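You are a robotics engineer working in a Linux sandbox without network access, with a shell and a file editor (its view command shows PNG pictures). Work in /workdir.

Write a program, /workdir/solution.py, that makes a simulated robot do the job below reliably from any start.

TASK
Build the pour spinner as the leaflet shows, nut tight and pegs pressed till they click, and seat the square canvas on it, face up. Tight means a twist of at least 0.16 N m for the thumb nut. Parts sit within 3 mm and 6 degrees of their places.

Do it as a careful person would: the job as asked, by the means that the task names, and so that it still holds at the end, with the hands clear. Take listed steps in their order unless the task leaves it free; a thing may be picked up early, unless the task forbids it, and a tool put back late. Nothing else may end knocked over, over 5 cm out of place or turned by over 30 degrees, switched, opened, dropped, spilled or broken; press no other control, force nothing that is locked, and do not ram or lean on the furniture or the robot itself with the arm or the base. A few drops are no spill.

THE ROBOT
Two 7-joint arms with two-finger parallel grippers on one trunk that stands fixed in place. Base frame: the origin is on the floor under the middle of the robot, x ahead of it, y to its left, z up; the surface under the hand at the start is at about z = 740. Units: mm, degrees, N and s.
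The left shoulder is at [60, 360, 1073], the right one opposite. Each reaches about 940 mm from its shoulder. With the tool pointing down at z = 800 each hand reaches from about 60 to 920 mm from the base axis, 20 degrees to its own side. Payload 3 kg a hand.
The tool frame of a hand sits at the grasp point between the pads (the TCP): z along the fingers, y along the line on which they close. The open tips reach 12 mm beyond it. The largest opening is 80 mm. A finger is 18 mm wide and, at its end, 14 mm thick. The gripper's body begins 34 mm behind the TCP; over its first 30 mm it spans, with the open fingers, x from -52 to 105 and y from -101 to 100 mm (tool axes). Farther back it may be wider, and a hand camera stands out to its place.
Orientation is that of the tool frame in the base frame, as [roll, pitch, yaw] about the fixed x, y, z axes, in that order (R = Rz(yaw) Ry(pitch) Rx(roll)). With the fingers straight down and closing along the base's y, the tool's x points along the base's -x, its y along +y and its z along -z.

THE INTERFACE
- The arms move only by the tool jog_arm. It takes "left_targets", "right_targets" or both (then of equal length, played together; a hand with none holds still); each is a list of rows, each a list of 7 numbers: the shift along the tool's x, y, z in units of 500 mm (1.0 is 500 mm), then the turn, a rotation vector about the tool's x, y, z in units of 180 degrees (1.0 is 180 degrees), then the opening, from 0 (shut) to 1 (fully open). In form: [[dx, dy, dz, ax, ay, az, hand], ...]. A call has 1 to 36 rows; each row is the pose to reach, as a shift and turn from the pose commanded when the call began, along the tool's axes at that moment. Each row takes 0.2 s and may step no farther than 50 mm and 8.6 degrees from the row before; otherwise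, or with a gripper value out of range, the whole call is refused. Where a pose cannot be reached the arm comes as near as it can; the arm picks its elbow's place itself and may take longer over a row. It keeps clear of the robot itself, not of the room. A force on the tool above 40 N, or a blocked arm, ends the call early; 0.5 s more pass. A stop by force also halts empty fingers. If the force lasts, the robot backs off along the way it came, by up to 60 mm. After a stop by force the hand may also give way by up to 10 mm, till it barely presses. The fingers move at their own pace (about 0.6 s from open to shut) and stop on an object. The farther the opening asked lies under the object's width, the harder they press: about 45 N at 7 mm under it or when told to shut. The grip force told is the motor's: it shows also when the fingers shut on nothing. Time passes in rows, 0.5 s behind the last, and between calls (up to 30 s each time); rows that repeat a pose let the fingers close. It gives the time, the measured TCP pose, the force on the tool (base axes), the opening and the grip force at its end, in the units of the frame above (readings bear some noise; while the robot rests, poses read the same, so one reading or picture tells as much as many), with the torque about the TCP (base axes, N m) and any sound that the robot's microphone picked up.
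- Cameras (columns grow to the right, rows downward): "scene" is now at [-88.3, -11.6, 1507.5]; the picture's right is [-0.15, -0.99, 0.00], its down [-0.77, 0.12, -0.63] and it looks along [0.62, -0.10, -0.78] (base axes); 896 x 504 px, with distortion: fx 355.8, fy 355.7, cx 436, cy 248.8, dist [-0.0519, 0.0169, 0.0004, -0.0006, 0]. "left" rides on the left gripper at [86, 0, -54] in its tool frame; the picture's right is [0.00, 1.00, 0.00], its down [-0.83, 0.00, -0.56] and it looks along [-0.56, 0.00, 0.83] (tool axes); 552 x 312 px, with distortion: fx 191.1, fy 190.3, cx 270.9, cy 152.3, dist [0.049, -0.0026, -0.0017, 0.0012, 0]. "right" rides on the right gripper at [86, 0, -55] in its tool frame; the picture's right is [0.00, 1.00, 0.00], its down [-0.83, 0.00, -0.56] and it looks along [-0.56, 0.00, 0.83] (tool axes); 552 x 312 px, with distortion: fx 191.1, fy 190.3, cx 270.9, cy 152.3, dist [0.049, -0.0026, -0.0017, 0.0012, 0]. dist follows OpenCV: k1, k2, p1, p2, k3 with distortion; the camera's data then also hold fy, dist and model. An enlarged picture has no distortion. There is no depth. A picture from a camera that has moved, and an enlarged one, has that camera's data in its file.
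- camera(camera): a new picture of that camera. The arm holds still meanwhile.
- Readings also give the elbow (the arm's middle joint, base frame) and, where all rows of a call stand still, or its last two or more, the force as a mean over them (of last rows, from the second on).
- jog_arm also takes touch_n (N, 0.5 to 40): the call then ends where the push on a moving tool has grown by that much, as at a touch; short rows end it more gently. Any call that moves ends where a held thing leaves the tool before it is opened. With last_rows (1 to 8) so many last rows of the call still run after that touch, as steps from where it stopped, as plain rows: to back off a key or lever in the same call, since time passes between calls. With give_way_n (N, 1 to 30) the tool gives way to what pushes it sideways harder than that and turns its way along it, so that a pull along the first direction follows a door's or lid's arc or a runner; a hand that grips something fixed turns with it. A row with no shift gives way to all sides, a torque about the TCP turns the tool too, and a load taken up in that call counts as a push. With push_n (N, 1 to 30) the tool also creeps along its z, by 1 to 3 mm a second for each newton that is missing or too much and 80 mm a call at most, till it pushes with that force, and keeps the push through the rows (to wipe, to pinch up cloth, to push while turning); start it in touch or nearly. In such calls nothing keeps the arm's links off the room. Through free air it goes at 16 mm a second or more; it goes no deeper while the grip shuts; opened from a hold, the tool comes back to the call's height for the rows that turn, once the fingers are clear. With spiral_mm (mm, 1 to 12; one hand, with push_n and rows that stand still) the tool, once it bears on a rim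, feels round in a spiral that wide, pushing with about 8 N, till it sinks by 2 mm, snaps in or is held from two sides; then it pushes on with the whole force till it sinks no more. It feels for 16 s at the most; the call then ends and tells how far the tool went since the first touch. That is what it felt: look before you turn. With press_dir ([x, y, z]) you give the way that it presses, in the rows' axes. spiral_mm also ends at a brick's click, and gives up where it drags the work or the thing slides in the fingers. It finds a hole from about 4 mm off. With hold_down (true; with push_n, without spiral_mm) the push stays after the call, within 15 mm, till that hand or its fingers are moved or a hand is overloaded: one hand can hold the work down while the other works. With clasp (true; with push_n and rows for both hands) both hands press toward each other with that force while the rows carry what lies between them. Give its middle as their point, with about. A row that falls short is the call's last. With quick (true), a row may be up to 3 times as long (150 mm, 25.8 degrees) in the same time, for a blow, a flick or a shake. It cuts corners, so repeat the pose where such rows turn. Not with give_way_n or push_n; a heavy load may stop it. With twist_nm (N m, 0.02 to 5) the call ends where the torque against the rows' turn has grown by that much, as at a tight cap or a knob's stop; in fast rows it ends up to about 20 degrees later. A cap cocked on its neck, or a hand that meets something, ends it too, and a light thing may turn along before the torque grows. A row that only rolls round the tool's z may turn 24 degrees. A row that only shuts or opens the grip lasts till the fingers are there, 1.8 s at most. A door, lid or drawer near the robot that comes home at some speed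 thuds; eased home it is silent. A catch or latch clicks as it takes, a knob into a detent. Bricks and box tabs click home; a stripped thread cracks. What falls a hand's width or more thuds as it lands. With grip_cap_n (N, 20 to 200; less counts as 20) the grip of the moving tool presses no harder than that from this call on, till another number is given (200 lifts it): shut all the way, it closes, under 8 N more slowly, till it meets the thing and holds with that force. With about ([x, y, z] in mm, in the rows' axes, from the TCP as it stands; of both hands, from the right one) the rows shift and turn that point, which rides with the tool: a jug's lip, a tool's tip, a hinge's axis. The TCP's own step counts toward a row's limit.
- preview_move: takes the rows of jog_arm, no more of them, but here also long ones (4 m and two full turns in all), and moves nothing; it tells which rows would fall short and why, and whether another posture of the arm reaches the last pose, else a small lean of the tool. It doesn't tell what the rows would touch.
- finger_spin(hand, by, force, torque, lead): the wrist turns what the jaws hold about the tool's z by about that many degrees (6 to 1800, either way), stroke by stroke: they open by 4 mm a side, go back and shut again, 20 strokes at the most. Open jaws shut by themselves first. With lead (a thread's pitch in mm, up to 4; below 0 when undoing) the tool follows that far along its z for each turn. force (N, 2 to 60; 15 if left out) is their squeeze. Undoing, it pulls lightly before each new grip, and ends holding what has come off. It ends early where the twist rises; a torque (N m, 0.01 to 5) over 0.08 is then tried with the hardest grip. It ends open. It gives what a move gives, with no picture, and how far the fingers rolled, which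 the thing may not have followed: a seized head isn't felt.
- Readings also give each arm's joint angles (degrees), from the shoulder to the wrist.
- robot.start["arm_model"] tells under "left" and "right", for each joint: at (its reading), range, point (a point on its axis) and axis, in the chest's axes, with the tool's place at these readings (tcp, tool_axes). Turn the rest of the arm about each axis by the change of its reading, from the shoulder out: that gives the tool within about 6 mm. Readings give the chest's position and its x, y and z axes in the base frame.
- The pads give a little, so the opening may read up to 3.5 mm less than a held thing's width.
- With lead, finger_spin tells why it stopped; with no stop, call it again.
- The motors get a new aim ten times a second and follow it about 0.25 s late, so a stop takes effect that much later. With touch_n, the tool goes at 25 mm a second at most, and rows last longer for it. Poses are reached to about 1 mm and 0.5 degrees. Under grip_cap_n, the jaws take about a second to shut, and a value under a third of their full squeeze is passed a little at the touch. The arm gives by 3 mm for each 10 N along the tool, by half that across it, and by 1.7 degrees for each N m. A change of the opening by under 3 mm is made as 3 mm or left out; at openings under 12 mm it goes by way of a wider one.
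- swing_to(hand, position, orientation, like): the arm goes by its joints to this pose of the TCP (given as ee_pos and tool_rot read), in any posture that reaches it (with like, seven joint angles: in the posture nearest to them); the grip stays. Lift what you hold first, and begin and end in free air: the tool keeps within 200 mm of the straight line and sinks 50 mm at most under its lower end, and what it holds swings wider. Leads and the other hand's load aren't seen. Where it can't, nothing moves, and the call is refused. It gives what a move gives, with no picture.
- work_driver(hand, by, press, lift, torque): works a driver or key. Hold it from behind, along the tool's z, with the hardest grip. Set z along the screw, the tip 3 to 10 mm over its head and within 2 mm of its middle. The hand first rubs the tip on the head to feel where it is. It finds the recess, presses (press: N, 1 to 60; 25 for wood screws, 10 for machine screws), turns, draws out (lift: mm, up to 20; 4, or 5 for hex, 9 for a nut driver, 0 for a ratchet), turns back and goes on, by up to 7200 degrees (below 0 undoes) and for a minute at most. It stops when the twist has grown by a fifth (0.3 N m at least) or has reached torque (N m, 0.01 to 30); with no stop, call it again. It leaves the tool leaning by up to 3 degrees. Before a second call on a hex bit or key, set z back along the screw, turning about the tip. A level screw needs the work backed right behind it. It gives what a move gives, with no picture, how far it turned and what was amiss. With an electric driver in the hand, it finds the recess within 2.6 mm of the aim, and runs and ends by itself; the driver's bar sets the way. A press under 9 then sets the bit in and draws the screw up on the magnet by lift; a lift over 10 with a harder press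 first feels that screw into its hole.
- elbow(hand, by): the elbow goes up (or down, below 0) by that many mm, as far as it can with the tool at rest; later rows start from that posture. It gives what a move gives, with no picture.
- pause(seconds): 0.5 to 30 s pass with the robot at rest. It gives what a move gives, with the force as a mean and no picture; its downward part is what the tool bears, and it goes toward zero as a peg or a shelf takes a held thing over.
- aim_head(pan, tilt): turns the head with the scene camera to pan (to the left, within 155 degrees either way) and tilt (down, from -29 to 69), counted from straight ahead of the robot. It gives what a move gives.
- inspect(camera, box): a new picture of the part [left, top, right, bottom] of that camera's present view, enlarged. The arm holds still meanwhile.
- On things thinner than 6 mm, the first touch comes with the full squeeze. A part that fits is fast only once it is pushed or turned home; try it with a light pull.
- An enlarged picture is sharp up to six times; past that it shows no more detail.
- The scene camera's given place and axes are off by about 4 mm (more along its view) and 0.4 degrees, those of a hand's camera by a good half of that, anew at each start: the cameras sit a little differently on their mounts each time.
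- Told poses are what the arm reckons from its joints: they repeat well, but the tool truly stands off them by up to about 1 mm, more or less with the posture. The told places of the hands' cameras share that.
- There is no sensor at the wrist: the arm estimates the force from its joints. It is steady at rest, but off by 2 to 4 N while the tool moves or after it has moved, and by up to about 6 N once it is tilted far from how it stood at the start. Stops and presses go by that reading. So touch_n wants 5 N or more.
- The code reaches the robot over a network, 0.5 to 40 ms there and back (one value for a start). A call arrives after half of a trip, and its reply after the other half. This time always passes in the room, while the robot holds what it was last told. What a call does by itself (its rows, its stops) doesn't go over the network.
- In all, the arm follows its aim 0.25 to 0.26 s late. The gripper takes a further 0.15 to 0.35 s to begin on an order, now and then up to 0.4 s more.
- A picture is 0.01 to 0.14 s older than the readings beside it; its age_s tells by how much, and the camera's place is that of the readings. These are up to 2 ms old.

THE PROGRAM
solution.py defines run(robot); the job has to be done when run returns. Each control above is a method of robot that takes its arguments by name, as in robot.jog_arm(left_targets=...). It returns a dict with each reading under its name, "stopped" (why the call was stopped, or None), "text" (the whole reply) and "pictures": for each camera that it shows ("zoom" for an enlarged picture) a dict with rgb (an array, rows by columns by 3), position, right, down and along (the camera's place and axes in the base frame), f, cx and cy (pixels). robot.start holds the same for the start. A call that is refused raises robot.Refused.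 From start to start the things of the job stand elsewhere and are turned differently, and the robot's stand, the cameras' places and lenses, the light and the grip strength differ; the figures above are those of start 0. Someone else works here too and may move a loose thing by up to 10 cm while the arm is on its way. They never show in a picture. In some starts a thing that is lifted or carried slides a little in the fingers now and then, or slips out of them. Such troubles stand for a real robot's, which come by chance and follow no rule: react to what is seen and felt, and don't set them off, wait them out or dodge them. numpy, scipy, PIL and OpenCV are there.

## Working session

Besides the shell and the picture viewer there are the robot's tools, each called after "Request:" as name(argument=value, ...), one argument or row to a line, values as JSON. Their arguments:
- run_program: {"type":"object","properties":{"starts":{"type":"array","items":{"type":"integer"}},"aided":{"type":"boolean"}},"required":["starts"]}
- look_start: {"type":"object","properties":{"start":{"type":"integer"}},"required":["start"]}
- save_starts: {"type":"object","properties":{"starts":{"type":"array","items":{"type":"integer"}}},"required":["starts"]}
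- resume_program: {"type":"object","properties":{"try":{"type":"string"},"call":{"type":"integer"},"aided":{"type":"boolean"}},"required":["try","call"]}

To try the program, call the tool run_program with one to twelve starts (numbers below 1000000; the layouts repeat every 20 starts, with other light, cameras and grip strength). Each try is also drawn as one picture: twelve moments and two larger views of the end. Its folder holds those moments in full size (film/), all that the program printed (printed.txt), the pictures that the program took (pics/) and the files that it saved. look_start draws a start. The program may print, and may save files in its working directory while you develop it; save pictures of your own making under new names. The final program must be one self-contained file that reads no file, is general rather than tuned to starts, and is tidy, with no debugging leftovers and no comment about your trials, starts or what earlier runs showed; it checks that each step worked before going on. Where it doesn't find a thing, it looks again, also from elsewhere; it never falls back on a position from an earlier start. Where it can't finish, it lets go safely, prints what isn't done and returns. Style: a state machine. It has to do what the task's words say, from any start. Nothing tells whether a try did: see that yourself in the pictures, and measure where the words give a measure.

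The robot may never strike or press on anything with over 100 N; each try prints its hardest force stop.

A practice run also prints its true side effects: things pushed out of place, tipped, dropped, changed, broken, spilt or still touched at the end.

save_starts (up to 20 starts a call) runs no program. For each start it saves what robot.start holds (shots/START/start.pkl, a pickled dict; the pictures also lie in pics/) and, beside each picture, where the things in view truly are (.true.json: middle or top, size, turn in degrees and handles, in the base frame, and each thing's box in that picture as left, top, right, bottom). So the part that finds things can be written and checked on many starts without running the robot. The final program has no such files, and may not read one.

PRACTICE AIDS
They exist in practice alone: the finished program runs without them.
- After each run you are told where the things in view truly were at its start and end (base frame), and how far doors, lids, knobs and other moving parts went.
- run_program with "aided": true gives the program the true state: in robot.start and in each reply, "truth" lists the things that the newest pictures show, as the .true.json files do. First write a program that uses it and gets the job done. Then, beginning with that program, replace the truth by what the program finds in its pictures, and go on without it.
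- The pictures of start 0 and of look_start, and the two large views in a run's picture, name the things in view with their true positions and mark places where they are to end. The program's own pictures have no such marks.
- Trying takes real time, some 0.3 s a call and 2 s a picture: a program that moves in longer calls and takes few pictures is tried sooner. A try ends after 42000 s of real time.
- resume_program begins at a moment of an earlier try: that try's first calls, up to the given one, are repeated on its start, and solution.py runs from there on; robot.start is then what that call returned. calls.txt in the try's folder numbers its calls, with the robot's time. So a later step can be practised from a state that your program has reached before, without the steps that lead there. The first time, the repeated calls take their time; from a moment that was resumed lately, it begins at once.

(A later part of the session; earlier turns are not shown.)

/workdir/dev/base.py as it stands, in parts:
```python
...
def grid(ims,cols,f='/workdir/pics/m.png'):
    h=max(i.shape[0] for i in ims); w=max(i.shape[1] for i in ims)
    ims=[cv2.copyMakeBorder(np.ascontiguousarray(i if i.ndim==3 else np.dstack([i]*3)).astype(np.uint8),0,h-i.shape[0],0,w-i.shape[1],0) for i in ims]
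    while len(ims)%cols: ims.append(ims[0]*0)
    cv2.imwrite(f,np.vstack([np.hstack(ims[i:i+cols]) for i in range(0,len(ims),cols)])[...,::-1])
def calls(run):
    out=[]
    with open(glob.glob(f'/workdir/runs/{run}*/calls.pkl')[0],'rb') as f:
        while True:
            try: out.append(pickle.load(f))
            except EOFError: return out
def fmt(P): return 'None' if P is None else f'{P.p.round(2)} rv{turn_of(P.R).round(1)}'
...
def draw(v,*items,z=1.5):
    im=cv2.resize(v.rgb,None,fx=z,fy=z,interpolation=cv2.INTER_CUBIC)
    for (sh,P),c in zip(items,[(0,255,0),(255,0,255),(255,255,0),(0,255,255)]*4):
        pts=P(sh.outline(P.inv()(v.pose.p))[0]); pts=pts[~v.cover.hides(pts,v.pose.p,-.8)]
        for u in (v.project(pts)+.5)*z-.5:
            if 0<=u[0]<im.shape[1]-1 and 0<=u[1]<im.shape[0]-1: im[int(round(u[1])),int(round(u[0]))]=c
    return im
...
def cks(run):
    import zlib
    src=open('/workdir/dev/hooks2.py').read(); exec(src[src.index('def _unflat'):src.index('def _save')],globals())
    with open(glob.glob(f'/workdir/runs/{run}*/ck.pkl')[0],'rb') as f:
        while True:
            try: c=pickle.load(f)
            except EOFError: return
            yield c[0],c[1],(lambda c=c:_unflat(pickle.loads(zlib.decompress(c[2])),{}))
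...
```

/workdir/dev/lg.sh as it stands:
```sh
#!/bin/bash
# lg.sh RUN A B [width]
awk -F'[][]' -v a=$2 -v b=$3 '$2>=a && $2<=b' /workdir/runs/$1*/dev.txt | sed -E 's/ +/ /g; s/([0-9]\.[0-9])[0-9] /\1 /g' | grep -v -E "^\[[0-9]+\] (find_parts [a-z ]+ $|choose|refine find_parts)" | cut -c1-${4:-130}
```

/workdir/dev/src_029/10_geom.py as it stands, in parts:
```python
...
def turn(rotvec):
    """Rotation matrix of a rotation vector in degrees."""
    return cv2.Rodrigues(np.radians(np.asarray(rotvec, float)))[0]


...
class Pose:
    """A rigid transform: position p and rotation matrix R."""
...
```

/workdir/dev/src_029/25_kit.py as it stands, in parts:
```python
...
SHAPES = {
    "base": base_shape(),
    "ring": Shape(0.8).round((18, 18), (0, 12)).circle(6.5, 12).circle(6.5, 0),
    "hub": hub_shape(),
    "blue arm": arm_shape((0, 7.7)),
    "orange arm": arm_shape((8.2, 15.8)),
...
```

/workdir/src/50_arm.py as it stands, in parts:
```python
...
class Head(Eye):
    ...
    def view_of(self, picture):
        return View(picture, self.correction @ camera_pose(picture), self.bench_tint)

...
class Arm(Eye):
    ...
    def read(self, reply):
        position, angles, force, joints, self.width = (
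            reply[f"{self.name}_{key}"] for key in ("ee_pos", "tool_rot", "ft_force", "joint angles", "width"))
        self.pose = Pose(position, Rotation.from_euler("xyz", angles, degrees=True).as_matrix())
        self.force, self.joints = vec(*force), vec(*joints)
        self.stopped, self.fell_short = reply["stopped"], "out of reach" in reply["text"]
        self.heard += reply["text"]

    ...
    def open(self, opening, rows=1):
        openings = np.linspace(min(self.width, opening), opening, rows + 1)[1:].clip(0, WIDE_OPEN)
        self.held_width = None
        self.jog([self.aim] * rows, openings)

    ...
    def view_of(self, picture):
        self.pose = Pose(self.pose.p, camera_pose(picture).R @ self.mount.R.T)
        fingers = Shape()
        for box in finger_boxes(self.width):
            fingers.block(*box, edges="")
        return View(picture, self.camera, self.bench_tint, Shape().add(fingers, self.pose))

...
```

```bash
cd /workdir && cat src/58_plan.py src/55_bench.py
```

```text
# ------------------------------------------------------------------ choosing grasps

# Ways to take a part and to push it. Release is where to set it down again, or None if it can be fitted as held.
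# Tuck is the last bit of the way in, which goes along the fingers, so that they get under what overhangs.
Plan = namedtuple("Plan", "cost arm grasp tuck width release")
Stroke = namedtuple("Stroke", "cost arm start tuck end")

HOVER, PAD_MIDDLE, FINGERTIP, JAW_PLAY, SHALLOW_GRASP = 55.0, 3.0, 12.0, 11.0, 5.5
CAMERA_DOWN, CAMERA_UP = -32, 47
PITCHES = [(0, pitch, 0) for pitch in (0, -12, 12, -24, 24, CAMERA_DOWN, 38, CAMERA_UP)]
ROLLS = [(roll, 0, 0) for roll in (-14, 14, -24, 24)]
GRIP_HEIGHTS = {"ring": 6.0, "nut": 7.0, "hub": 12.0, "peg": 11.0, "blue arm": 8.0, "orange arm": 8.0}
TUCKS, HEADROOM = (0, 30), REST_TOP - 3
SELF_RIGHTING, ARM_ROLL = 21.0, 58.0
DETOUR_COST, HELPER_COST = 10.0, 3.0


def holds(part):
    """Where the pads can close on a part: a cost, the point and the hand's yaw."""
    pose, point = part.pose, part.pose(UP * GRIP_HEIGHTS[part.kind])
    if part.kind in ARMS:
        return [(cost, point + side * offset * pose.R[:, 0], bearing(side * pose.R[:, 0]))
                for side in (1, -1) for offset, cost in ((40, 0), (52, 1), (66, 3), (-40, 3), (-60, 5))]
    if 45 < pose.tilt < 155:
        yaw = bearing(pose.R[:, 2])
        ways = ((0, point, yaw), (0, point, yaw + 180), (4, part.middle, yaw + 90), (4, part.middle, yaw + 270))
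        slants = ((0, 0), (-22, 0), (22, 0), (0, -6), (0, 6)) if part.stray else ((0, 0),)
        return [(cost + abs(skew) / 8 + abs(aside) / 2, place + aside * heading(yaw), yaw + skew)
                for (cost, place, yaw), (skew, aside) in product(ways, slants)]
    return [(0, point, pose.yaw + spin) for spin in range(0, 360, 90 if part.kind == "hub" else 15)]


def clear_of_bench(tool, opening, z):
    return tool.raised(max(0.0, z + 1.8 - tool(hand_cloud(opening))[:, 2].min()))


def twist_cost(arm, start, goal):
    yaw = arm.chain.attitude(goal)[0]
    return max(0.0, abs(yaw - arm.chain.easy_yaw(goal.p)) - 90) / 30 + abs(yaw - arm.chain.attitude(start)[0]) / 120


def reach_cost(arm, joints, tool, terrain):
    """What it costs to come down to a pose from a posture, and the posture that the arm then has."""
    postures = arm.chain.follow(joints, tool.raised(HOVER), tool)
    if postures is None:
        return math.inf, None
    _, points, axes = arm.chain.forward(postures[-1])
    wrist = points[5] + np.outer((-70, 0, 70), axes[5])
    slack = min(map(arm.chain.slack, postures[len(postures) // 3:]))
    if slack < 3 or max(terrain.lift(wrist - 62 * UP, 22), terrain.lift(wrist - 35 * UP, 56)) > 0:
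        return math.inf, None
    return max(0.0, 20 - slack) / 4, postures[-1]


def cheapest(options, finish):
    """The best of options, each led by a cost to which finish(option) may only add."""
    best = None
    for option in sorted(options, key=lambda option: option[0]):
        if option[0] >= (math.inf if best is None else best[0] - 0.3):
            break
        finished = finish(option)
        if finished[0] < (math.inf if best is None else best[0]):
            best = finished
    return best


class Planner:
    """Chooses how to take or push one part, and where to set it down if it cannot be fitted straight away."""

    def __init__(self, bench, part, fitter, also=()):
        self.bench, self.part, self.fitter = bench, part, fitter
        self.terrain, self.ground = bench.terrain(part, also), bench.ground(part)

    @cached_property
    def spots(self):
        return self.bench.free_spots(self.terrain, self.fitter.chain.shoulder)

    def crowding(self, tool, opening, tuck):
        hand = tool(hand_cloud(opening))
        cost = self.terrain.crowding(hand - tuck * tool.R[:, 2])
        if tuck and cost < math.inf:
            high = hand[:, 2] > self.bench.z + HEADROOM
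            return 3 + max(cost, self.terrain.crowding(hand[high]), self.ground.crowding(hand))
        return cost

    def righting(self, grip):
        """The lean of the hand that stands a held part up, or lays an upturned one on its side, or None.

        It comes with the angle that is left for the part to fall through.
        """
        def tilt(lean):
            return (Pose(R=fingers_down(0) @ turn(lean)) @ grip).tilt

        if self.part.kind in ARMS and self.part.pose.tilt > 60:
            return min((tilt(lean), lean) for lean in ((-ARM_ROLL, 0, 0), (ARM_ROLL, 0, 0)))
        for goal in (0, 90) if self.part.pose.tilt > 120 else (0,):
            off, pitch = min((abs(tilt((0, pitch, 0)) - goal), pitch) for pitch in range(CAMERA_DOWN, CAMERA_UP + 1))
            if off < SELF_RIGHTING:
                return off, (0, pitch, 0)
        return None

    def release(self, arm, joints, grasp, grip, width):
        """The cost of the best pose for setting the held part down, and that pose."""
        righting, options = self.righting(grip), []
        held = Pose(R=fingers_down(0) @ turn(righting[1])) if righting else grasp
        body = np.vstack([hand_cloud(width + 2 * JAW_PLAY), grip(self.part.shape.cloud)])
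        for spin in range(0, 360, 20):
            tool = held.turned(turn(UP * spin))
            part = tool @ grip
            foot = vec(*part(self.part.shape.middle)[:2], part(self.part.shape.corners)[:, 2].min() - 0.3)
            tool = clear_of_bench(tool.shifted(-foot), width, 0)
            for rank, spot in enumerate(self.spots):
                pose = tool.shifted(spot)
                cost = 0.4 * rank + self.terrain.crowding(pose(body)) + twist_cost(arm, grasp, pose)
                if part.tilt > 45:
                    off = wrap(bearing(part.R[:, 2]) - bearing(self.fitter.chain.shoulder - spot))
                    cost += max(0.0, abs(off) - 40) / 10
                options.append((cost, pose))
        best = cheapest(options, lambda option: (option[0] + reach_cost(arm, joints, option[1], self.terrain)[0],
                                                 option[1]))
        return best or (math.inf, None)

    def grasps(self):
        """The poses in which the hand has room to take the part: a cost, the pose, the tuck and the width."""
        cloud, stray = self.part.pose(self.part.shape.cloud), self.part.stray
        floor = max(self.bench.z, cloud[:, 2].min()) if stray else self.bench.z
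        for (cost, point, yaw), lean in product(holds(self.part), PITCHES + ROLLS * stray):
            between_pads = cloud[np.abs((cloud - point) @ heading(yaw)) < 17]
            R, width = fingers_down(yaw) @ turn(lean), round(np.ptp(between_pads @ heading(yaw + 90)))
            deep = clear_of_bench(Pose(point - PAD_MIDDLE * R[:, 2], R), width + JAW_PLAY, floor)
            crowding, rise, tuck = min((self.crowding(deep.raised(rise), width + JAW_PLAY, tuck) + rise, rise, tuck)
                                       for rise, tuck in product((0, SHALLOW_GRASP), TUCKS[:1 + stray]))
            if crowding < math.inf and deep.raised(rise).inv()(point)[2] < FINGERTIP - 2:
                yield cost + crowding + abs(lean[0]) / 4, deep.raised(rise), tuck, width

    def plan(self, arms, shift, dislike):
        """The best plan, or None. With shift, the part is set down elsewhere in any case."""
        options, tilt = [], self.part.pose.tilt
        for (cost, grasp, tuck, width), arm in product(self.grasps(), arms):
            cost += dislike(grasp) + twist_cost(arm, arm.aim, grasp) + HELPER_COST * (arm is not self.fitter)
            lean = 180 - grasp.tilt
            direct = tilt < 4 and lean < 1 and arm is self.fitter and not shift
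            righting = tilt > 45 and self.righting(grasp.inv() @ self.part.pose)
            if righting:
                cost += max(0.0, righting[0] - 11) / 6
            elif not direct:
                cost += DETOUR_COST + lean / 20
            options.append((cost, arm, grasp, tuck, width, direct))
        return cheapest(options, self.finish)

    def finish(self, option):
        cost, arm, grasp, tuck, width, direct = option
        strain, joints = reach_cost(arm, arm.joints, grasp, self.terrain)
        if direct or joints is None:
            return Plan(cost + strain, arm, grasp, tuck, width, None)
        further, release = self.release(arm, joints, grasp, grasp.inv() @ self.part.pose, width)
        return Plan(cost + strain + max(0.0, further - 2), arm, grasp, tuck, width, release)

    def behind(self, way):
        """The poses in which the shut fingers stand just behind the part, each with a cost."""
        part, hand, across = self.part, hand_cloud(0), np.cross(UP, way)
        cloud, everything = part.pose(part.shape.cloud), self.bench.terrain()
        for aside in (0, -0.22, 0.22):
            lane = part.middle + across * aside * np.ptp(cloud @ across)
            rear = cloud[np.abs((cloud - lane) @ across) < 14]
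            rear = rear[rear @ way < (rear @ way).min() + 10]
            lane += way * ((rear - lane) @ way).min() + UP * (rear[:, 2].mean() - lane[2])
            for yaw, lean in product(range(0, 360, 30), PITCHES + ROLLS):
                tool = Pose(lane, fingers_down(bearing(way) + yaw) @ turn(lean)).backed(FINGERTIP / 2)
                for rise in (0, SHALLOW_GRASP):
                    start = clear_of_bench(tool, 0, self.bench.z + 1).raised(rise)
                    low = start(hand)[(hand[:, 2] > -20) & (start(hand)[:, 2] < rear[:, 2].max() + 2)]
                    if low[:, 2].min(initial=math.inf) < rear[:, 2].max() - 6:
                        start = start.shifted(-way * (((low - lane) @ way).max() + 5))
                        if everything.lift(start(hand[hand[:, 2] < -30]), 0) <= 0:
                            yield 12 * abs(aside) + rise / 3 + norm(lean) / 20 + abs(wrap(yaw, 90)) / 20, start

    def stroke(self, arms, yaws, lengths):
        """The best push, by one of the bearings and lengths, that brings the part toward open bench; or None."""
        def finish(stroke):
            crowding = max(self.crowding(stroke.start.toward(stroke.end, k / 8), 0, stroke.tuck) for k in range(9))
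            strain = crowding < math.inf and sum(reach_cost(stroke.arm, stroke.arm.joints, pose, self.terrain)[0]
                                                 for pose in (stroke.start, stroke.end))
            return stroke._replace(cost=stroke.cost + crowding / 3 + strain)

        room, options = self.bench.room(self.terrain), []
        for way, length in product(map(heading, yaws), lengths):
            if all(self.ground.lift(self.part.corners + way * along, 0) < 5 for along in np.arange(length, 8, -12)):
                cramped = (80 - min(80, room[tuple(cells_of(np.array([self.part.middle + way * length]))[0])])) / 5
                options += [Stroke(cramped + cost + twist_cost(arm, arm.aim, start), arm, start, tuck,
                                   start.shifted(way * (length + 5)))
                            for (cost, start), tuck in product(self.behind(way), TUCKS)
                            if self.crowding(start, 0, tuck) < math.inf for arm in arms]
        return cheapest(options, finish)


# ------------------------------------------------------------------ getting hold of the canvas

# The canvas is pinched at its -x edge, with one finger under it. Hold is the hand's pose in the canvas's frame.
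# The hand goes from beside that edge to where its lower finger is under it, and on to where it pinches.
# Slant is the share of that way in which it moves along its fingers, like a shovel, rather than along the canvas.
Scoop = namedtuple("Scoop", "cost canvas hold slant beside under pinch", defaults=[0, None, None, None])


def edge_hold(along, flip):
    axes = np.array([[0.0, 0, 1], [1, 0, 0], [0, 1, 0]]) @ turn(UP * flip)
    return Pose((11 - CANVAS_HALF, along, CANVAS_THICKNESS / 2), axes)


def edges_of(canvas):
    """The canvas's frame for each of its edges, with a cost. The handiest edge is the one to the right."""
    frames = [canvas @ level((0, 0, 0), spin) for spin in range(0, 360, 90)]
    return [(abs(wrap(frame.yaw - 80)) / 15, frame) for frame in frames]


def plan_scoop(arm, options, support, terrain):
    """The best of several ways to take the canvas off the points support, or to lay it on them; or None.

    The hand is too deep to lie level with the canvas. So it dips as far as it has to,
    and the pinched canvas is tipped up about the far end of its support.
    """
    def finish(scoop):
        def dips(pose, about):
            return (pose.turned(turn(angle * canvas.R[:, 1]), canvas(about)) for angle in np.arange(3, 55, 0.5))

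        def beside(hand):
            return hand.shifted(-33 * (scoop.slant * hand.R[:, 2] + (1 - scoop.slant) * canvas.R[:, 0]))

        def clear(opening, *hands):
            return all(terrain.lift(hand(hand_cloud(opening)), 2) < -2.5 for hand in hands)

        canvas, flat, gap = scoop.canvas, scoop.canvas @ scoop.hold, 4.0
        gaping = flat.shifted(canvas.R[:, 2] * ((WIDE_OPEN - CANVAS_THICKNESS) / 2 - gap))
        pivot = min(CANVAS_HALF, canvas.inv()(support)[:, 0].max())
        under = next((hand for hand in dips(gaping, (5 - CANVAS_HALF, 0, -gap))
                      if clear(WIDE_OPEN, hand, beside(hand))), None)
        pinch = under and next((hand for hand in dips(flat, (pivot, 0, 0)) if clear(CANVAS_THICKNESS, hand)), None)
        if pinch is None:
            return scoop._replace(cost=math.inf)
        strain = max(reach_cost(arm, arm.joints, pose, terrain)[0] for pose in (beside(under), pinch))
        steepness = max(0.0, 52 - angle_between(under.R[:, 2], -UP)) / 4
        return scoop._replace(cost=scoop.cost + strain + steepness, beside=beside(under), under=under, pinch=pinch)

    return cheapest(options, finish)

# ------------------------------------------------------------------ what stands on the bench

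TERRAIN_CELL = PLAN_CELL / 2

# Where the spinner's parts are looked for, from the base. Another kit lies farther to the left.
AREA_START, AREA_END = vec(-380, -620, 0), vec(200, 380, 120)

# What it costs a plan to have no more than so many mm of room round the hand.
ROOM_COSTS = {22: 0.0, 14: 0.5, 8: 2.0, 4: 6.0, 2: 14.0}


class Thing:
    """A stray part lies askew or in a tight place, and has to be laid out in the open before it is fitted."""

    def __init__(self, kind, pose, stray=False):
        self.kind, self.shape, self.pose, self.stray = kind, SHAPES[kind], pose, stray

    @property
    def corners(self):
        return self.pose(self.shape.corners)

    @property
    def middle(self):
        return self.pose(self.shape.middle)


def shape_of(things, frame=Pose()):
    """Several things as one shape in a frame."""
    shape = Shape()
    for thing in things:
        shape.add(thing.shape, frame.inv() @ thing.pose)
    return shape


def cells_of(points):
    last = (PLAN_END - PLAN_START) / TERRAIN_CELL - 1
    return np.clip(np.round((points[:, :2] - PLAN_START) / TERRAIN_CELL), 0, last).astype(np.int32)


def widen(heights, margin):
    side = 2 * round(margin / TERRAIN_CELL) + 1
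    return cv2.dilate(heights, cv2.getStructuringElement(cv2.MORPH_ELLIPSE, (side, side)))


def heights_with(heights, things):
    for thing in things:
        for corners in map(thing.pose, thing.shape.hulls):
            outline = cv2.convexHull(np.ascontiguousarray(cells_of(corners)[:, ::-1]))
            heights = np.maximum(heights, cv2.fillConvexPoly(np.zeros_like(heights), outline, corners[:, 2].max()))
    return heights


class Terrain:
    """A map of the heights to keep above."""

    def __init__(self, heights):
        self.widened = {0: heights}

    def lift(self, points, margin):
        """How far the points must rise to be over all that lies within margin mm of them."""
        if margin not in self.widened:
            self.widened[margin] = widen(self.widened[0], margin)
        return float((self.widened[margin][tuple(cells_of(points).T)] - points[:, 2]).max())

    def crowding(self, points):
        margins = takewhile(lambda margin: self.lift(points, margin) <= 0, sorted(ROOM_COSTS))
        return min(map(ROOM_COSTS.get, margins), default=math.inf)


class Bench:
    """The base, the parts fitted to it, the loose parts and all else that is in the way."""

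    def __init__(self, base):
        self.base, self.rest, self.leaflet = Thing("base", base), None, None
        self.z = base.p[2]
        self.grid = plan_grid(self.z, TERRAIN_CELL)
        self.clutter = np.float32(self.grid[..., 2])
        self.fitted, self.loose = [], []

    @property
    def fixtures(self):
        return [thing for thing in (self.base, self.rest) if thing]

    @property
    def cross(self):
        return [thing for thing in self.fitted if thing.kind in ARMS]

    def stock(self, kind):
        return [thing for thing in self.loose if thing.kind == kind]

    def set_clutter(self, carved):
        """Keeps those carved heights that no known thing accounts for, and adds the leaflet's slope.

        The map's left edge stands for all that may lie beyond it.
        """
        heights = cv2.resize(carved, self.clutter.shape[::-1], interpolation=cv2.INTER_NEAREST)
        known = widen(heights_with(np.zeros_like(heights), self.fixtures + self.loose), 14) > 0
        heights[self.grid[..., 0] < self.base.pose.p[0] - 270] = 0
        count, labels = cv2.connectedComponents(np.uint8(heights > 0))
        explained, unexplained = (np.bincount(labels[(heights > 20) & cells], minlength=count)
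                                  for cells in (known, ~known))
        foreign = unexplained > np.maximum(40, 0.3 * explained)
        heights = np.where(foreign[labels] & ~known, np.maximum(heights, 25), 0)
        depth, across, _ = np.moveaxis(self.leaflet.pose.inv()(self.grid), -1, 0)
        heights[(depth > -12) & (np.abs(across) < LEAFLET_HALF_WIDTH + 20)] = 0
        board = (depth > -1) & (np.abs(across) < LEAFLET_HALF_WIDTH + 6)
        heights[board] = np.minimum(5 + depth[board] / math.tan(math.radians(LEAFLET_LEAN)), TALLEST)
        heights[:, -1] = TALLEST
        self.clutter = np.float32(self.z + heights)

    def lookalikes(self, kind):
        """The known things that a picture could mistake for a further part of a kind."""
        return shape_of([self.leaflet] + [thing for thing in self.fitted + self.loose
                                          if thing.kind == kind or {thing.kind, kind} <= set(GREY_KINDS)])

    def vacant(self, points):
        """Which of the points lie in the work area, and in nothing that is known to be there."""
        offsets = points - self.base.pose.p
        return (((offsets > AREA_START) & (offsets < AREA_END)).all(1)
                & (points[:, 2] > self.clutter[tuple(cells_of(points).T)])
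                & ~shape_of(self.fixtures + self.fitted + self.loose).contains(points, 2))

    def move_base(self, place):
        by = (place - self.base.pose.p) * (1, 1, 0)
        for thing in [self.base] + self.fitted:
            thing.pose = thing.pose.shifted(by)

    def rides(self, thing):
        """Whether a loose part lies up on the spinner."""
        offset = thing.middle - self.base.pose.p
        return thing.kind != "canvas" and offset[2] > SPINDLE_FOOT + 4 and norm(offset[:2]) < STUD_REACH + 15

    def spin(self, degrees):
        riders = [thing for thing in self.loose if self.rides(thing) and thing.middle[2] > self.z + SEATS["peg"]]
        for thing in self.fitted + riders:
            thing.pose = thing.pose.turned(turn(UP * degrees), self.base.pose.p)

    def terrain(self, without=None, also=()):
        things = [thing for thing in self.fixtures + self.fitted + self.loose if thing is not without]
        return Terrain(heights_with(self.clutter, things + list(also)))

    def ground(self, without):
        """The terrain less the cross and the canvas, under which a small part passes."""
        low = [thing for thing in self.loose if thing is not without and thing.kind != "canvas"]
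        return Terrain(heights_with(self.clutter, self.fixtures + low))

    def room(self, terrain):
        """Over each cell, how far it is to the nearest thing; below zero within a thing."""
        free = terrain.widened[0] < self.z + 1
        return TERRAIN_CELL * (ndimage.distance_transform_edt(free) - ndimage.distance_transform_edt(~free))

    def free_spots(self, terrain, shoulder):
        """The roomiest places, clear of the spinner, at a handy distance from a shoulder."""
        from_base, from_shoulder = (np.linalg.norm((self.grid - point)[..., :2], axis=2)
                                    for point in (self.base.pose.p, shoulder))
        merit = np.minimum(self.room(terrain), from_base - 125).clip(None, 85)
        merit -= 0.12 * np.abs(from_shoulder - 540) + 0.06 * from_base
        ahead, left, _ = np.moveaxis(self.grid - self.base.pose.p, -1, 0)
        merit[(ahead < -290) | (ahead > 60) | (left < -400) | (left > 260)] = -math.inf
        spots = []
        for _ in range(7):
            spots.append(self.grid.reshape(-1, 3)[merit.argmax()])
            merit[np.linalg.norm(self.grid - spots[-1], axis=2) < 70] = -math.inf
        return spots
```

View /workdir/runs/030_start11/film.png

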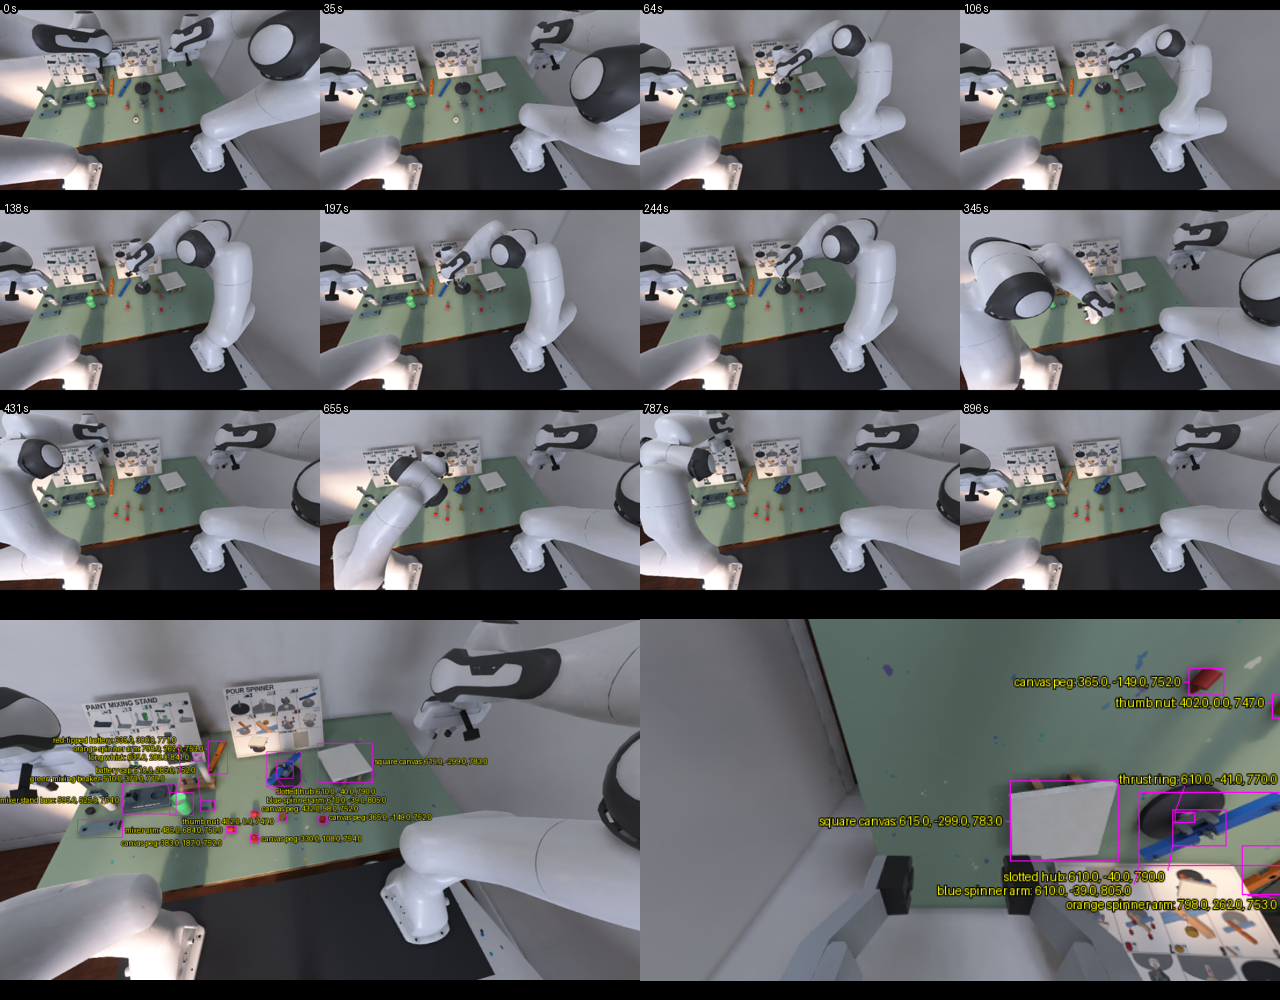

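```bash
cd /workdir && grep -E "==|stroke|TROUBLE|rouble" runs/030_start17/dev.txt | sed -E 's/ +/ /g' | cut -c1-120 | sed -n 14,62p
```

```text
[60] == let_go hub 
[63] == check hub 
[64] == next_step hub 
[64] == approach blue arm [745.26 -26.8 740.26] rv[-0. -0. 89.5]
[64] == examine blue arm 
[76] == next_step blue arm 
[76] == approach blue arm [745.68 -26.07 739.21] rv[-1.1 -1. 89.3]
[76] == make_room blue arm 
[76] stroke left cost 8.9 tuck 0 [740.94 97.31 755.05] rv[ 3.2 -180. -0. ] to [743. 42. 755.]
[84] == examine blue arm 
[101] == next_step blue arm 
[101] == approach blue arm [750.62 -76.07 739.15] rv[-1.3 -1.3 92. ]
[101] == make_room blue arm 
[101] stroke left cost 9.4 tuck 0 [745.83 46.85 755.05] rv[ 3.2 -180. -0. ] to [748. -8. 755.]
[109] == examine blue arm 
[126] == next_step blue arm 
[126] == approach blue arm [ 752.56 -126.7 739.31] rv[-1.1 -1.1 92.2]
[126] == make_room blue arm 
[126] stroke left cost 11.1 tuck 0 [747.68 -0.09 759.71] rv[ -3.2 175.6 -37.3] to [750. -55. 760.]
[134] == examine blue arm 
[151] == next_step blue arm 
[151] == approach blue arm [ 754.38 -177.26 739.33] rv[ 0.7 -0.9 -87.9]
[151] == make_room blue arm 
[151] stroke right cost 11.5 tuck 0 [ 758.57 -300.2 755.05] rv[ 3.2 -180. -0. ] to [ 757. -245. 755.]
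[156] == examine blue arm 
[171] == next_step blue arm 
[171] == approach blue arm [ 753.2 -128.53 739.25] rv[ 1.1 -1.1 -87.9]
[171] == make_room blue arm 
[171] stroke left cost 11.1 tuck 0 [748.33 -1.95 759.71] rv[ -3.2 175.6 -37.3] to [750. -57. 760.]
[179] == examine blue arm 
[196] == next_step blue arm 
[196] == approach blue arm [ 754.74 -178.87 739.21] rv[ 0.7 -0.9 -88.1]
[196] == make_room blue arm 
[196] stroke right cost 11.5 tuck 0 [ 758.93 -301.83 755.05] rv[ 3.2 -180. -0. ] to [ 757. -247. 755.]
[201] == examine blue arm 
[216] == next_step blue arm 
[216] == approach blue arm [ 753.06 -129.66 739.15] rv[-1.3 -1.2 91.9]
[216] == make_room blue arm 
[216] stroke right cost 11.1 tuck 0 [ 757.13 -252.62 755.05] rv[ 3.2 -180. -0. ] to [ 753. -138. 755.]
[222] == examine blue arm 
[234] == next_step blue arm 
[234] == approach blue arm [748.92 -20.56 739.18] rv[-1. -0.8 91.8]
[234] == make_room blue arm 
[234] stroke left cost 9.4 tuck 0 [744.23 102.42 755.05] rv[ 3.2 -180. -0. ] to [746. 47. 755.]
[242] == examine blue arm 
[256] == next_step blue arm 
[256] == approach blue arm [750.73 -70.97 738.97] rv[-1.3 -1.2 91.8]
[256] == make_room blue arm 
[256] stroke left cost 9.4 tuck 0 [745.94 52. 755.05] rv[ 3.2 -180. -0. ] to [748. -3. 755.]
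```

```bash
cd /workdir && cat dev/sm.py | head -30; python3 dev/sm.py 030_start19 | cut -c1-3500; python3 dev/sm.py 030_start31 | cut -c1-1500;  python3 dev/sm.py 030_start36 | cut -c1-1500
```

```text
# sm.py RUN : compact state sequence and lowest scores per start
import sys,glob,re
ab=dict(survey='SV',next_step='',search='S',approach='a',grasp='g',set_down='d',offer='o',insert='i',screw_down='s',press_home='p',let_go='',check='c',recover='REC',review='r',examine='X',make_room='ROOM',refasten='FAST',lift_off='^',finish='F')
for d in sorted(glob.glob(f'/workdir/runs/{sys.argv[1]}*')):
    out=[];last=None;low={}
    for l in open(d+'/dev.txt'):
        m=re.match(r'\[(\d+)\] == (\w+) ?([a-z ]*)',l)
        if m:
            k=m[3].strip(); s=ab.get(m[2],m[2].upper()[:4])
            if s and k!=last and m[2] not in('search','recover'): out.append(' '+k[:4]+':'); last=k
            out.append(s+(f'@{m[1]}' if s in('X','REC','ROOM','FAST') else '')+(',' if s=='c' else ''))
        if 'lower_to' in l: out.append('.')
        m=re.search(r'refine(?:_any)? (\w+) ([a-z ]*?) ?s=([\d.]+)',l)
        if m: low[m[1]+' '+m[2]]=min(low.get(m[1]+' '+m[2],1),float(m[3]))
    print(d.split('_')[-1],''.join(out).replace('REC@','!').replace('@','')[:520]); print('    ',{k:v for k,v in low.items() if v<0.72 and not k.startswith(('take_c','seat_c'))}, [l.split()[0]+l.split('heard')[1].strip() for l in open(d+'/trace.txt') if 'heard' in l and 'heard: snap' not in l])
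start19  :SV ring:agoi..c, hub:agoi..c, peg:agd blue:agoi.c, oran:agoi..c, nut:agoi.sc, peg:ag!165rSagdagoi.pc,agdag!242rSagdagdagoi.pc,aX313agdagoi.p^oi.p^oi.pc,agdag!435rSagdagdagoi.pc, canv:TAKESEATCHECTAKEdTAKESEATCHECTAKEdTAKESEATCHECTAKEdTAKESEATCHECTAKEdTAKESEATCHECTAKEdTAKESEATCHECTAKEdTAKESEATCHECTAKEdTAKESEATCHECTAKEdTAKESEATCHECTAKEdTAKESEATCHECTAKEdTAKESEATCHECTAKEdTAKESEATCHECTAKEdTAKESEATCHECTAKEdTAKESEATCHECTAKEdTAKESEATCHECTAKEdTAKESEATCHECTAKEdTAKESEATCHECTAKEdTAKESEATCHECTAKEdTAKESEATCHECF
     {'find_flat base': 0.47, 'find_flat canvas': 0.71, 'measure_grip hub': 0.31, 'locate peg': 0.59, 'measure_cross ': 0.58, 'measure_grip orange arm': 0.63, 'measure_spinner base': 0.48, 'calibrate_head ': 0.54, 'lay_canvas canvas': 0.62} []
start31  :SV ring:agoi.c, hub:agoi.c, nut:aSX88X103X120X137X154X171X177agd peg:agdagd blue:agoi.c, oran:agdagoi.c, nut:agoi.sc, peg:agoi.pc,agdagoi.pc,agdagoi.pc,agdagdagoi.p^oi.pc, canv:TAKESEATCHECF
     {'find_flat base': 0.53, 'find_flat canvas': 0.52, 'locate nut': 0.18, 'identify nut': 0.1, 'measure_spinner base': 0.53, 'calibrate_head ': 0.59} []
start36  :SV ring:aSaX37agdagoi.c, hub:agoi.c, nut:agd peg:agdagd blue:agoi.c, oran:agoi.c, nut:agoi.sc, peg:agoi.pc,agdagoi.pc,agdagoi.p^oi.pc,agdagdagoi.p^oi.p^oi.pc, canv:TAKESEATCHECF
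     {'find_flat base': 0.55, 'find_flat canvas': 0.48, 'locate ring': 0.15, 'identify ring': 0.66, 'fit ring': 0.66, 'measure_cross ': 0.71, 'measure_spinner base': 0.54, 'calibrate_head ': 0.69} []
```

```bash
cd /workdir && grep -n "== take_canvas" runs/030_start19/dev.txt | head -3; A=$(grep "== take_canvas" runs/030_start19/dev.txt | head -1 | sed -E 's/\[([0-9]+)\].*/\1/'); sh dev/lg.sh 030_start19 $A $((A+90)) 150; echo ...; grep -E "measure_canvas" runs/030_start19/dev.txt | sed -E 's/ +/ /g' | cut -c1-130; sh dev/lg.sh 030_start19 0 30 150 | grep -E "base"
```

```text
399:[505] == take_canvas canvas 
412:[535] == take_canvas canvas 
418:[552] == take_canvas canvas 
[505] refine_any check peg s=0.9 [ 725.1 -152.6 808.83] rv[ -0.1 -0.3 -43.9]
[505] == next_step peg 
[505] == take_canvas canvas 
[509] refine_any find_flat base s=0.4 [661.3 -91.5 740.96] rv[ 0. -0. -0.]
[510] refine_any measure_spinner base s=0.5 [661.7 -90.9 740.89] rv[ 0. -0. -0.]
[511] refine_any measure_cross s=0.6 [663.9 -91.3 740.12] rv[-0.7 -1.5 -0.7]
[511] refine_any measure_cross s=0.6 [662.3 -90.7 740.97] rv[ 0. -0.1 -0.5]
[514] refine_any measure_canvas canvas s=1.0 [ 619.0 -289.3 775.62] rv[ 0. -0.7 8.6]
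[514] plan_scoop slant 0 cost 1.2 yaw 99 along 9.0 [ 624. -379. 800.] dip 36.5 [ 619. -346. 800.] dip 36.5 [ 620. -359. 825.] dip 20.0
[517] refine_any calibrate_head s=0.5 [661.8 -91.5 738.86] rv[ 0. -0. -0.]
[522] == seat_canvas canvas 
[522] plan_scoop slant 0 cost 0.0 yaw 90 along 9.0 [ 655. -191. 861.] dip 18.5 [ 655. -158. 861.] dip 18.5 [ 655. -166. 866.] dip 11.0
[526] refine_any lay_canvas canvas s=0.7 [667.8 -83.2 864.05] rv[-8.7 8.7 91.5]
[532] == check_canvas canvas 
[535] refine_any measure_canvas canvas s=0.9 [659.1 -88.7 833.71] rv[-3. 1.1 90. ]
[535] == take_canvas canvas 
[535] plan_scoop slant 0 cost 0.7 yaw 90 along 9.0 [ 649. -196. 874.] dip 6.6 [ 649. -163. 872.] dip 6.6 [ 650. -164. 867.] dip 10.1
[542] == set_down canvas 
[542] plan_scoop slant 0 cost 1.2 yaw 99 along 9.0 [ 623. -379. 801.] dip 36.5 [ 618. -347. 801.] dip 36.5 [ 620. -359. 825.] dip 20.0
[546] refine_any lay_canvas canvas s=0.7 [ 619.3 -285.4 813.62] rv[-16.3 14.1 97.9]
[552] == next_step canvas 
[552] == take_canvas canvas 
[555] refine_any find_flat base s=0.4 [661.6 -91.3 740.97] rv[-0. -0. -0.]
[556] refine_any measure_spinner base s=0.5 [662.0 -91.0 740.95] rv[ 0. -0. -0.]
[557] refine_any measure_cross s=0.6 [662.8 -90.2 740.13] rv[ 0.4 -0.4 0.6]
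[557] refine_any measure_cross s=0.6 [662.2 -90.6 740.97] rv[ 0.1 -0. 0.5]
[560] refine_any measure_canvas canvas s=1.0 [ 615.9 -280.8 775.8 ] rv[-0.5 -0.5 99.3]
[560] plan_scoop slant 0 cost 1.3 yaw 99 along 9.0 [ 622. -370. 800.] dip 36.5 [ 616. -338. 800.] dip 36.5 [ 618. -350. 823.] dip 20.5
[563] refine_any calibrate_head s=0.5 [663.9 -90.9 740.42] rv[ 0. -0. 0.1]
[568] == seat_canvas canvas 
[568] plan_scoop slant 0 cost 0.0 yaw 91 along 9.0 [ 656. -191. 861.] dip 18.5 [ 655. -158. 861.] dip 18.5 [ 656. -166. 866.] dip 11.0
[572] refine_any lay_canvas canvas s=0.6 [667.7 -85.7 864.88] rv[-8.5 8. 90.8]
[578] == check_canvas canvas 
[581] refine_any measure_canvas canvas s=0.9 [660.6 -91.0 829.97] rv[ 1.2 -2.6 91.4]
[581] == take_canvas canvas 
[581] plan_scoop slant 0 cost 0.8 yaw 91 along 9.0 [ 654. -189. 856.] dip 21.6 [ 653. -156. 857.] dip 21.6 [ 653. -167. 870.] dip 9.6
[588] == set_down canvas 
[588] plan_scoop slant 0 cost 1.2 yaw 99 along 9.0 [ 623. -379. 801.] dip 36.5 [ 618. -347. 801.] dip 36.5 [ 620. -359. 825.] dip 20.0
[592] refine_any lay_canvas canvas s=0.7 [ 618.9 -282.7 812.04] rv[-16.7 14.3 97.7]
...
[514] refine_any measure_canvas canvas s=1.00 [ 619.04 -289.33 775.62] rv[ 0. -0.7 8.6]
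[535] refine_any measure_canvas canvas s=0.97 [659.13 -88.73 833.71] rv[-3. 1.1 90. ]
[560] refine_any measure_canvas canvas s=1.00 [ 615.91 -280.81 775.8 ] rv[-0.5 -0.5 99.3]
[581] refine_any measure_canvas canvas s=0.95 [660.65 -91.03 829.97] rv[ 1.2 -2.6 91.4]
[606] refine_any measure_canvas canvas s=1.00 [ 616.23 -281.6 775.88] rv[-0.5 -0.6 99.1]
[627] refine_any measure_canvas canvas s=0.97 [660.3 -90.5 830.1] rv[ 0.2 -1.6 91.3]
[652] refine_any measure_canvas canvas s=1.00 [ 615.56 -282.61 775.86] rv[-0.5 -0.5 99.3]
[673] refine_any measure_canvas canvas s=0.97 [660.88 -90.59 830.2 ] rv[ 1. -2.7 91.4]
[698] refine_any measure_canvas canvas s=1.00 [ 615.78 -281.05 775.88] rv[-0.5 -0.5 99.1]
[719] refine_any measure_canvas canvas s=0.96 [660.8 -90.48 830.35] rv[ 1.1 -2.7 91. ]
[744] refine_any measure_canvas canvas s=1.00 [ 615.13 -280.19 776.15] rv[-0.5 -0.5 99.3]
[765] refine_any measure_canvas canvas s=0.96 [660.39 -90.7 830.42] rv[ 1.2 -3.1 91.5]
[790] refine_any measure_canvas canvas s=1.00 [ 615.14 -281.05 776.14] rv[-0.5 -0.5 98.9]
[811] refine_any measure_canvas canvas s=1.00 [659.99 -90.86 830.37] rv[ 0.8 -2.5 91.9]
[836] refine_any measure_canvas canvas s=1.00 [ 615.18 -281.67 775.92] rv[-0.5 -0.5 99. ]
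[857] refine_any measure_canvas canvas s=0.97 [660.44 -90.09 830.01] rv[ 0.1 -1.4 91.4]
[882] refine_any measure_canvas canvas s=1.00 [ 613.91 -282.07 776.11] rv[-0.5 -0.5 99.4]
[903] refine_any measure_canvas canvas s=0.97 [660.56 -91.29 830.16] rv[ 0.8 -2.4 90.9]
[928] refine_any measure_canvas canvas s=1.00 [ 615.44 -281.8 775.98] rv[-0.5 -0.6 98.2]
[949] refine_any measure_canvas canvas s=1.00 [659.88 -90.87 830.55] rv[ 0.7 -2.3 91.7]
[974] refine_any measure_canvas canvas s=1.00 [ 616.35 -281.58 776.21] rv[-0.5 -0.6 98.9]
[995] refine_any measure_canvas canvas s=0.98 [659.85 -90.24 829.52] rv[-0.3 -0.6 91.9]
[1020] refine_any measure_canvas canvas s=1.00 [ 616.03 -282.67 775.85] rv[-0.5 -0.5 99. ]
[1041] refine_any measure_canvas canvas s=1.00 [660.27 -90.91 830.06] rv[ 0.1 -1.5 91.1]
[1066] refine_any measure_canvas canvas s=1.00 [ 615.19 -279.73 776.01] rv[-0.5 -0.5 98.9]
[1087] refine_any measure_canvas canvas s=1.00 [659.74 -91.47 830.61] rv[ 0.5 -2.1 91.6]
[1112] refine_any measure_canvas canvas s=1.00 [ 616.33 -282.37 776.08] rv[-0.5 -0.6 98.8]
[1133] refine_any measure_canvas canvas s=0.98 [659.57 -91.02 830.55] rv[ 0.6 -2.5 91.8]
[1158] refine_any measure_canvas canvas s=1.00 [ 615.46 -281.53 776.21] rv[-0.5 -0.5 98.9]
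[1179] refine_any measure_canvas canvas s=1.00 [659.84 -91.96 830.49] rv[ 0.4 -1.9 91.2]
[1204] refine_any measure_canvas canvas s=1.00 [ 615.25 -281.78 776.14] rv[-0.5 -0.5 99. ]
[1225] refine_any measure_canvas canvas s=1.00 [660.24 -91.19 830.27] rv[ 0.1 -1.5 91.3]
[1250] refine_any measure_canvas canvas s=1.00 [ 618.23 -281.86 776.23] rv[-0.6 -0.6 98.9]
[1271] refine_any measure_canvas canvas s=0.97 [660.07 -90.73 830.49] rv[ 0.5 -2.1 91.9]
[1296] refine_any measure_canvas canvas s=1.00 [ 615.59 -282.17 776.15] rv[-0.5 -0.5 99.5]
[1317] refine_any measure_canvas canvas s=0.94 [660.62 -92.28 830.77] rv[ 1.7 -3. 91.7]
[1342] refine_any measure_canvas canvas s=1.00 [ 615.47 -280.9 776.14] rv[-0.5 -0.5 99.3]
[1363] refine_any measure_canvas canvas s=0.98 [661. -90.08 829.8 ] rv[-0.6 -0.5 91.8]
[3] refine_any find_flat base s=0.8 [663.0 -85.4 740. ] rv[-0. 0. 0.]
[19] refine survey base s=0.8 at [662.3 -91.3 740. ] d=[-0.7 -5.8 -0.01] r=[-0. -0. 0.]
[22] refine measure_base base s=0.8 at [661.9 -90.9 740.2] d=[-0.4 0.4 0.23] r=[ 0. -0. -0.]
[26] refine measure_base base s=0.7 at [661.5 -90.8 740.5] d=[-0.3 0.0 0.31] r=[ 0. -0. -0.]
[27] refine measure_base base s=0.7 at [661.1 -90.8 741. ] d=[-0.4 -0.0 0.45] r=[-0. -0. -0.]
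```

```bash
cd /workdir && cat > dev/f2.py <<'EOF'
exec(open('/workdir/dev/base.py').read())
import re
def state_at(run,n,C,K,side='right'):
    b=[c for c in K if c[0]<=n-1][-1][2](); A=b.fitter if side=='right' else b.helper
    for k in range(n-3,n+1):
        if not isinstance(C[k][2],str) and side+'_ee_pos' in C[k][2]: A.read(C[k][2])
    return b,A
def canvas_checks(run):
    C=calls(run); K=list(cks(run)); st=None
    for l in open(f'runs/{run}/dev.txt'):
        m=re.match(r'\[(\d+)\] == (\w+)',l)
        if m: st=m[2]
        m=re.match(r'\[(\d+)\]\s+refine_any measure_canvas',l)
        if m and st=='check_canvas':
            n=int(m[1]); b,A=state_at(run,n,C,K); v=A.view_of(C[n][2]['pictures']['zoom'])
            p,r=[np.array(x.split(),float) for x in re.findall(r'\[([^\]]*)\]',l)[1:3]]
            t=[t for t in C[n][2].get('truth',[]) if t['name']=='square canvas']
            yield n,b,v,Pose(p,turn(r)),t[0] if t else None
if __name__=='__main__':
    ims=[]
    for n,b,v,P,t in list(canvas_checks('030_start19'))[:6]:
        print(n,fmt(P),'tilt %.1f'%P.tilt,t['centre'],t.get('tilt'),b.seat.p)
        ims.append(draw(v,(SHAPES['canvas'],P),z=1.4))
    grid(ims[:4],2)
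EOF
python3 dev/f2.py; sed -n 1,135p src/45_fit.py
```

```text
535 [659.13 -88.73 833.71] rv[-3.   1.1 90. ] tilt 2.9 [658.0, -88.0, 841.0] 3 [663.3  -90.81 828.98]
581 [660.65 -91.03 829.97] rv[ 1.2 -2.6 91.4] tilt 2.6 [659.0, -89.0, 837.0] 0 [663.3  -90.81 828.98]
627 [660.3 -90.5 830.1] rv[ 0.2 -1.6 91.3] tilt 1.4 [659.0, -89.0, 837.0] 0 [663.3  -90.81 828.98]
673 [660.88 -90.59 830.2 ] rv[ 1.  -2.7 91.4] tilt 2.6 [659.0, -89.0, 837.0] 0 [663.3  -90.81 828.98]
719 [660.8  -90.48 830.35] rv[ 1.1 -2.7 91. ] tilt 2.6 [659.0, -89.0, 837.0] 0 [663.3  -90.81 828.98]
765 [660.39 -90.7  830.42] rv[ 1.2 -3.1 91.5] tilt 3.0 [659.0, -89.0, 837.0] 0 [663.3  -90.81 828.98]
# ------------------------------------------------------------------ fitting shapes to pictures

Fit = namedtuple("Fit", "pose score edges", defaults=[1])

# How far a fit may stray from its guess: mm along and degrees about three axes.
ON_SUPPORT = (20, 20, 0.3, 0.01, 0.01, 20)
ROUND_ON_SUPPORT = (20, 20, 0.3, 0.01, 0.01, 0.01)
ANYWHERE = (20, 20, 20, 20, 20, 20)
UNTURNED = (20, 20, 20, 0.01, 0.01, 0.01)
ON_PIN = (3, 3, 5, 2, 2, 10)


def match_edges(shape, pose, view, reach):
    """Pairs the shape's visible edges with edges in the picture, within reach mm.

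    Gives for each sample its place, the direction across the edge, the pixels
    per mm, the miss in pixels and whether an edge was found at all.
    """
    points, tangents = shape.outline(pose.inv()(view.pose.p))
    points, tangents = pose(points), tangents @ pose.R.T
    shown = view.sees(points)
    points, tangents = points[shown], tangents[shown]
    if not len(points):
        return points, points, np.zeros(0), np.zeros(0), np.zeros(0, bool)
    uv = view.project(points)
    along = unit(view.project(points + 0.05 * tangents) - uv)
    normal = along[:, ::-1] * (-1, 1)
    across = unit(np.cross(points - view.pose.p, tangents))
    scale = np.sum((view.project(points + 0.05 * across) - uv) * normal, axis=1) / 0.05

    span = max(3, round(reach * float(np.median(np.abs(scale)))))
    steps = np.arange(-span - 2, span + 3)
    lines = uv[:, None] + steps[None, :, None] * normal[:, None]
    profile = sum(view.sample(view.smooth, lines + slide * along[:, None]) for slide in (-2, 0, 2)) / 3
    slope = np.linalg.norm(profile[:, 2:] - profile[:, :-2], axis=2) / 2
    before, here, after = slope[:, :-2], slope[:, 1:-1], slope[:, 2:]
    peak = (here >= before) & (here > after) & (here > view.grain)
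    offset = steps[2:-2] + 0.5 * (before - after) / np.minimum(before - 2 * here + after, -1e-6)
    merit = peak * np.sqrt(here) * np.exp(-1.5 * (steps[2:-2] / span) ** 2)
    best = np.arange(len(points)), merit.argmax(1)
    return points, across, scale, offset[best], peak[best]


def refine(shape, guess, views, freedom, axes=np.eye(3), reach=3.0):
    """Moves a guessed pose till the shape's edges lie on those of the pictures.

    The score is the share of its visible edges that then do.
    """
    pose, strayed, stiffness = guess, np.zeros(6), 1 / vec(*freedom) ** 2
    for reach in [reach] + list(np.geomspace(reach, 0.4, 6)):
        points, across, scale, miss, found = map(
            np.concatenate, zip(*(match_edges(shape, pose, view, reach) for view in views)))
        if found.sum() < 20:
            return Fit(guess, 0.0)
        pivot = pose(shape.middle)
        J = np.hstack([across @ axes, np.radians(np.cross(points - pivot, across) @ axes)]) * scale[:, None]
        J, miss, scale = J[found], miss[found], np.abs(scale[found])
        step = np.zeros(6)
        for _ in range(6):
            weight = 1 / (1 + ((miss - J @ step) / np.maximum(reach * scale / 3, 1)) ** 2) ** 2
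            weight /= (3 + reach * scale) ** 2
            step = np.linalg.solve(J.T @ (J * weight[:, None]) + np.diag(stiffness),
                                   J.T @ (weight * miss) - stiffness * strayed)
        strayed += step
        pose = pose.turned(turn(axes @ step[3:]), pivot).shifted(axes @ step[:3])
    on_edge = np.abs(miss - J @ step) < np.maximum(0.35 * scale, 1.2)
    return Fit(pose, float(on_edge.sum() / len(found)), len(found))


def best_fit(fits):
    """Among fits that score alike, the one that accounts for more edges wins."""
    return max(fits, key=lambda fit: fit.score + 0.15 * math.log(fit.edges), default=Fit(None, 0.0))


def refine_any(shape, guesses, views, freedom, enough=1.0, **options):
    """The best fit from several guesses. One that scores enough ends the search."""
    fits = []
    for guess in guesses:
        fits.append(refine(shape, guess, views, freedom, **options))
        if fits[-1].score > enough:
            break
    return best_fit(fits)


def around(pose, spread):
    return [pose.shifted((*by, 0)) for by in product((0, -spread, spread), repeat=2)]


def colour_hits(view, kind, pose):
    """For each point of a part that is in sight, whether it shows in the part's colour."""
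    points = pose(SHAPES[kind].cloud)
    points = points[view.sees(points)]
    return np.any([view.shows(kind, points + view.pose.R @ (*by, 0)) for by in product((-1.5, 1.5), repeat=2)], axis=0)


def colour_share(views, kind, pose):
    hits = np.concatenate([colour_hits(view, kind, pose) for view in views])
    return float(hits.sum() / max(len(hits), 10))


def resting_turns(kind):
    """The ways in which a part can lie on a flat top."""
    flips = {
        "ring": [((0, 0, 0), 1), ((0, 90, 0), 180)],
        "nut": [((0, 0, 0), 1), ((0, 90, 0), 360), ((0, 180, 0), 1)],
        "peg": [((0, 0, 0), 1), ((0, 90, 0), 360), ((0, 138, 0), 360)],
        "hub": [((0, 0, 0), 90), ((0, 90, 0), 360), ((0, 180, 0), 90)],
    }.get(kind, [((0, 0, 0), 180), ((90, 0, 0), 360), ((133, 0, 0), 360)])
    step = 4 if kind in ARMS else 10
    return [[turn(UP * yaw) @ turn(flip) for yaw in range(0, period, step)] for flip, period in flips]


def centroid(mask):
    return vec(columns.mean(), rows.mean()) if len(rows) else vec(*mask.shape) / 2


def guess_from_blob(view, kind, blob, support):
    """Resting poses whose outlines cover a blob best, as fits scored by their overlap."""
    shape, middle = SHAPES[kind], centroid(blob)
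    window = Window(view, middle, 1.2 * np.linalg.norm(np.argwhere(blob)[:, ::-1] - middle, axis=1).max())
    seen = window.cut(blob)
    guesses = []
    for turns in resting_turns(kind):
        height = support - ((shape.corners - shape.middle) @ turns[0][2]).min()
        fits = []
        for R in turns:
            aim = middle
            for _ in range(2):
                pose = Pose(view.on_plane(aim, height) - R @ shape.middle, R)
                drawn = window.silhouette(shape, pose)
                aim = aim + (Window.SIZE / 2 - centroid(drawn)) / window.zoom
            fits.append(Fit(pose, np.sum(drawn & seen) / max(np.sum(drawn | seen), 1)))
        guesses += [fit for k, fit in enumerate(fits)
                    if fit.score >= max(fits[k - 1].score, fits[(k + 1) % len(fits)].score)]
```

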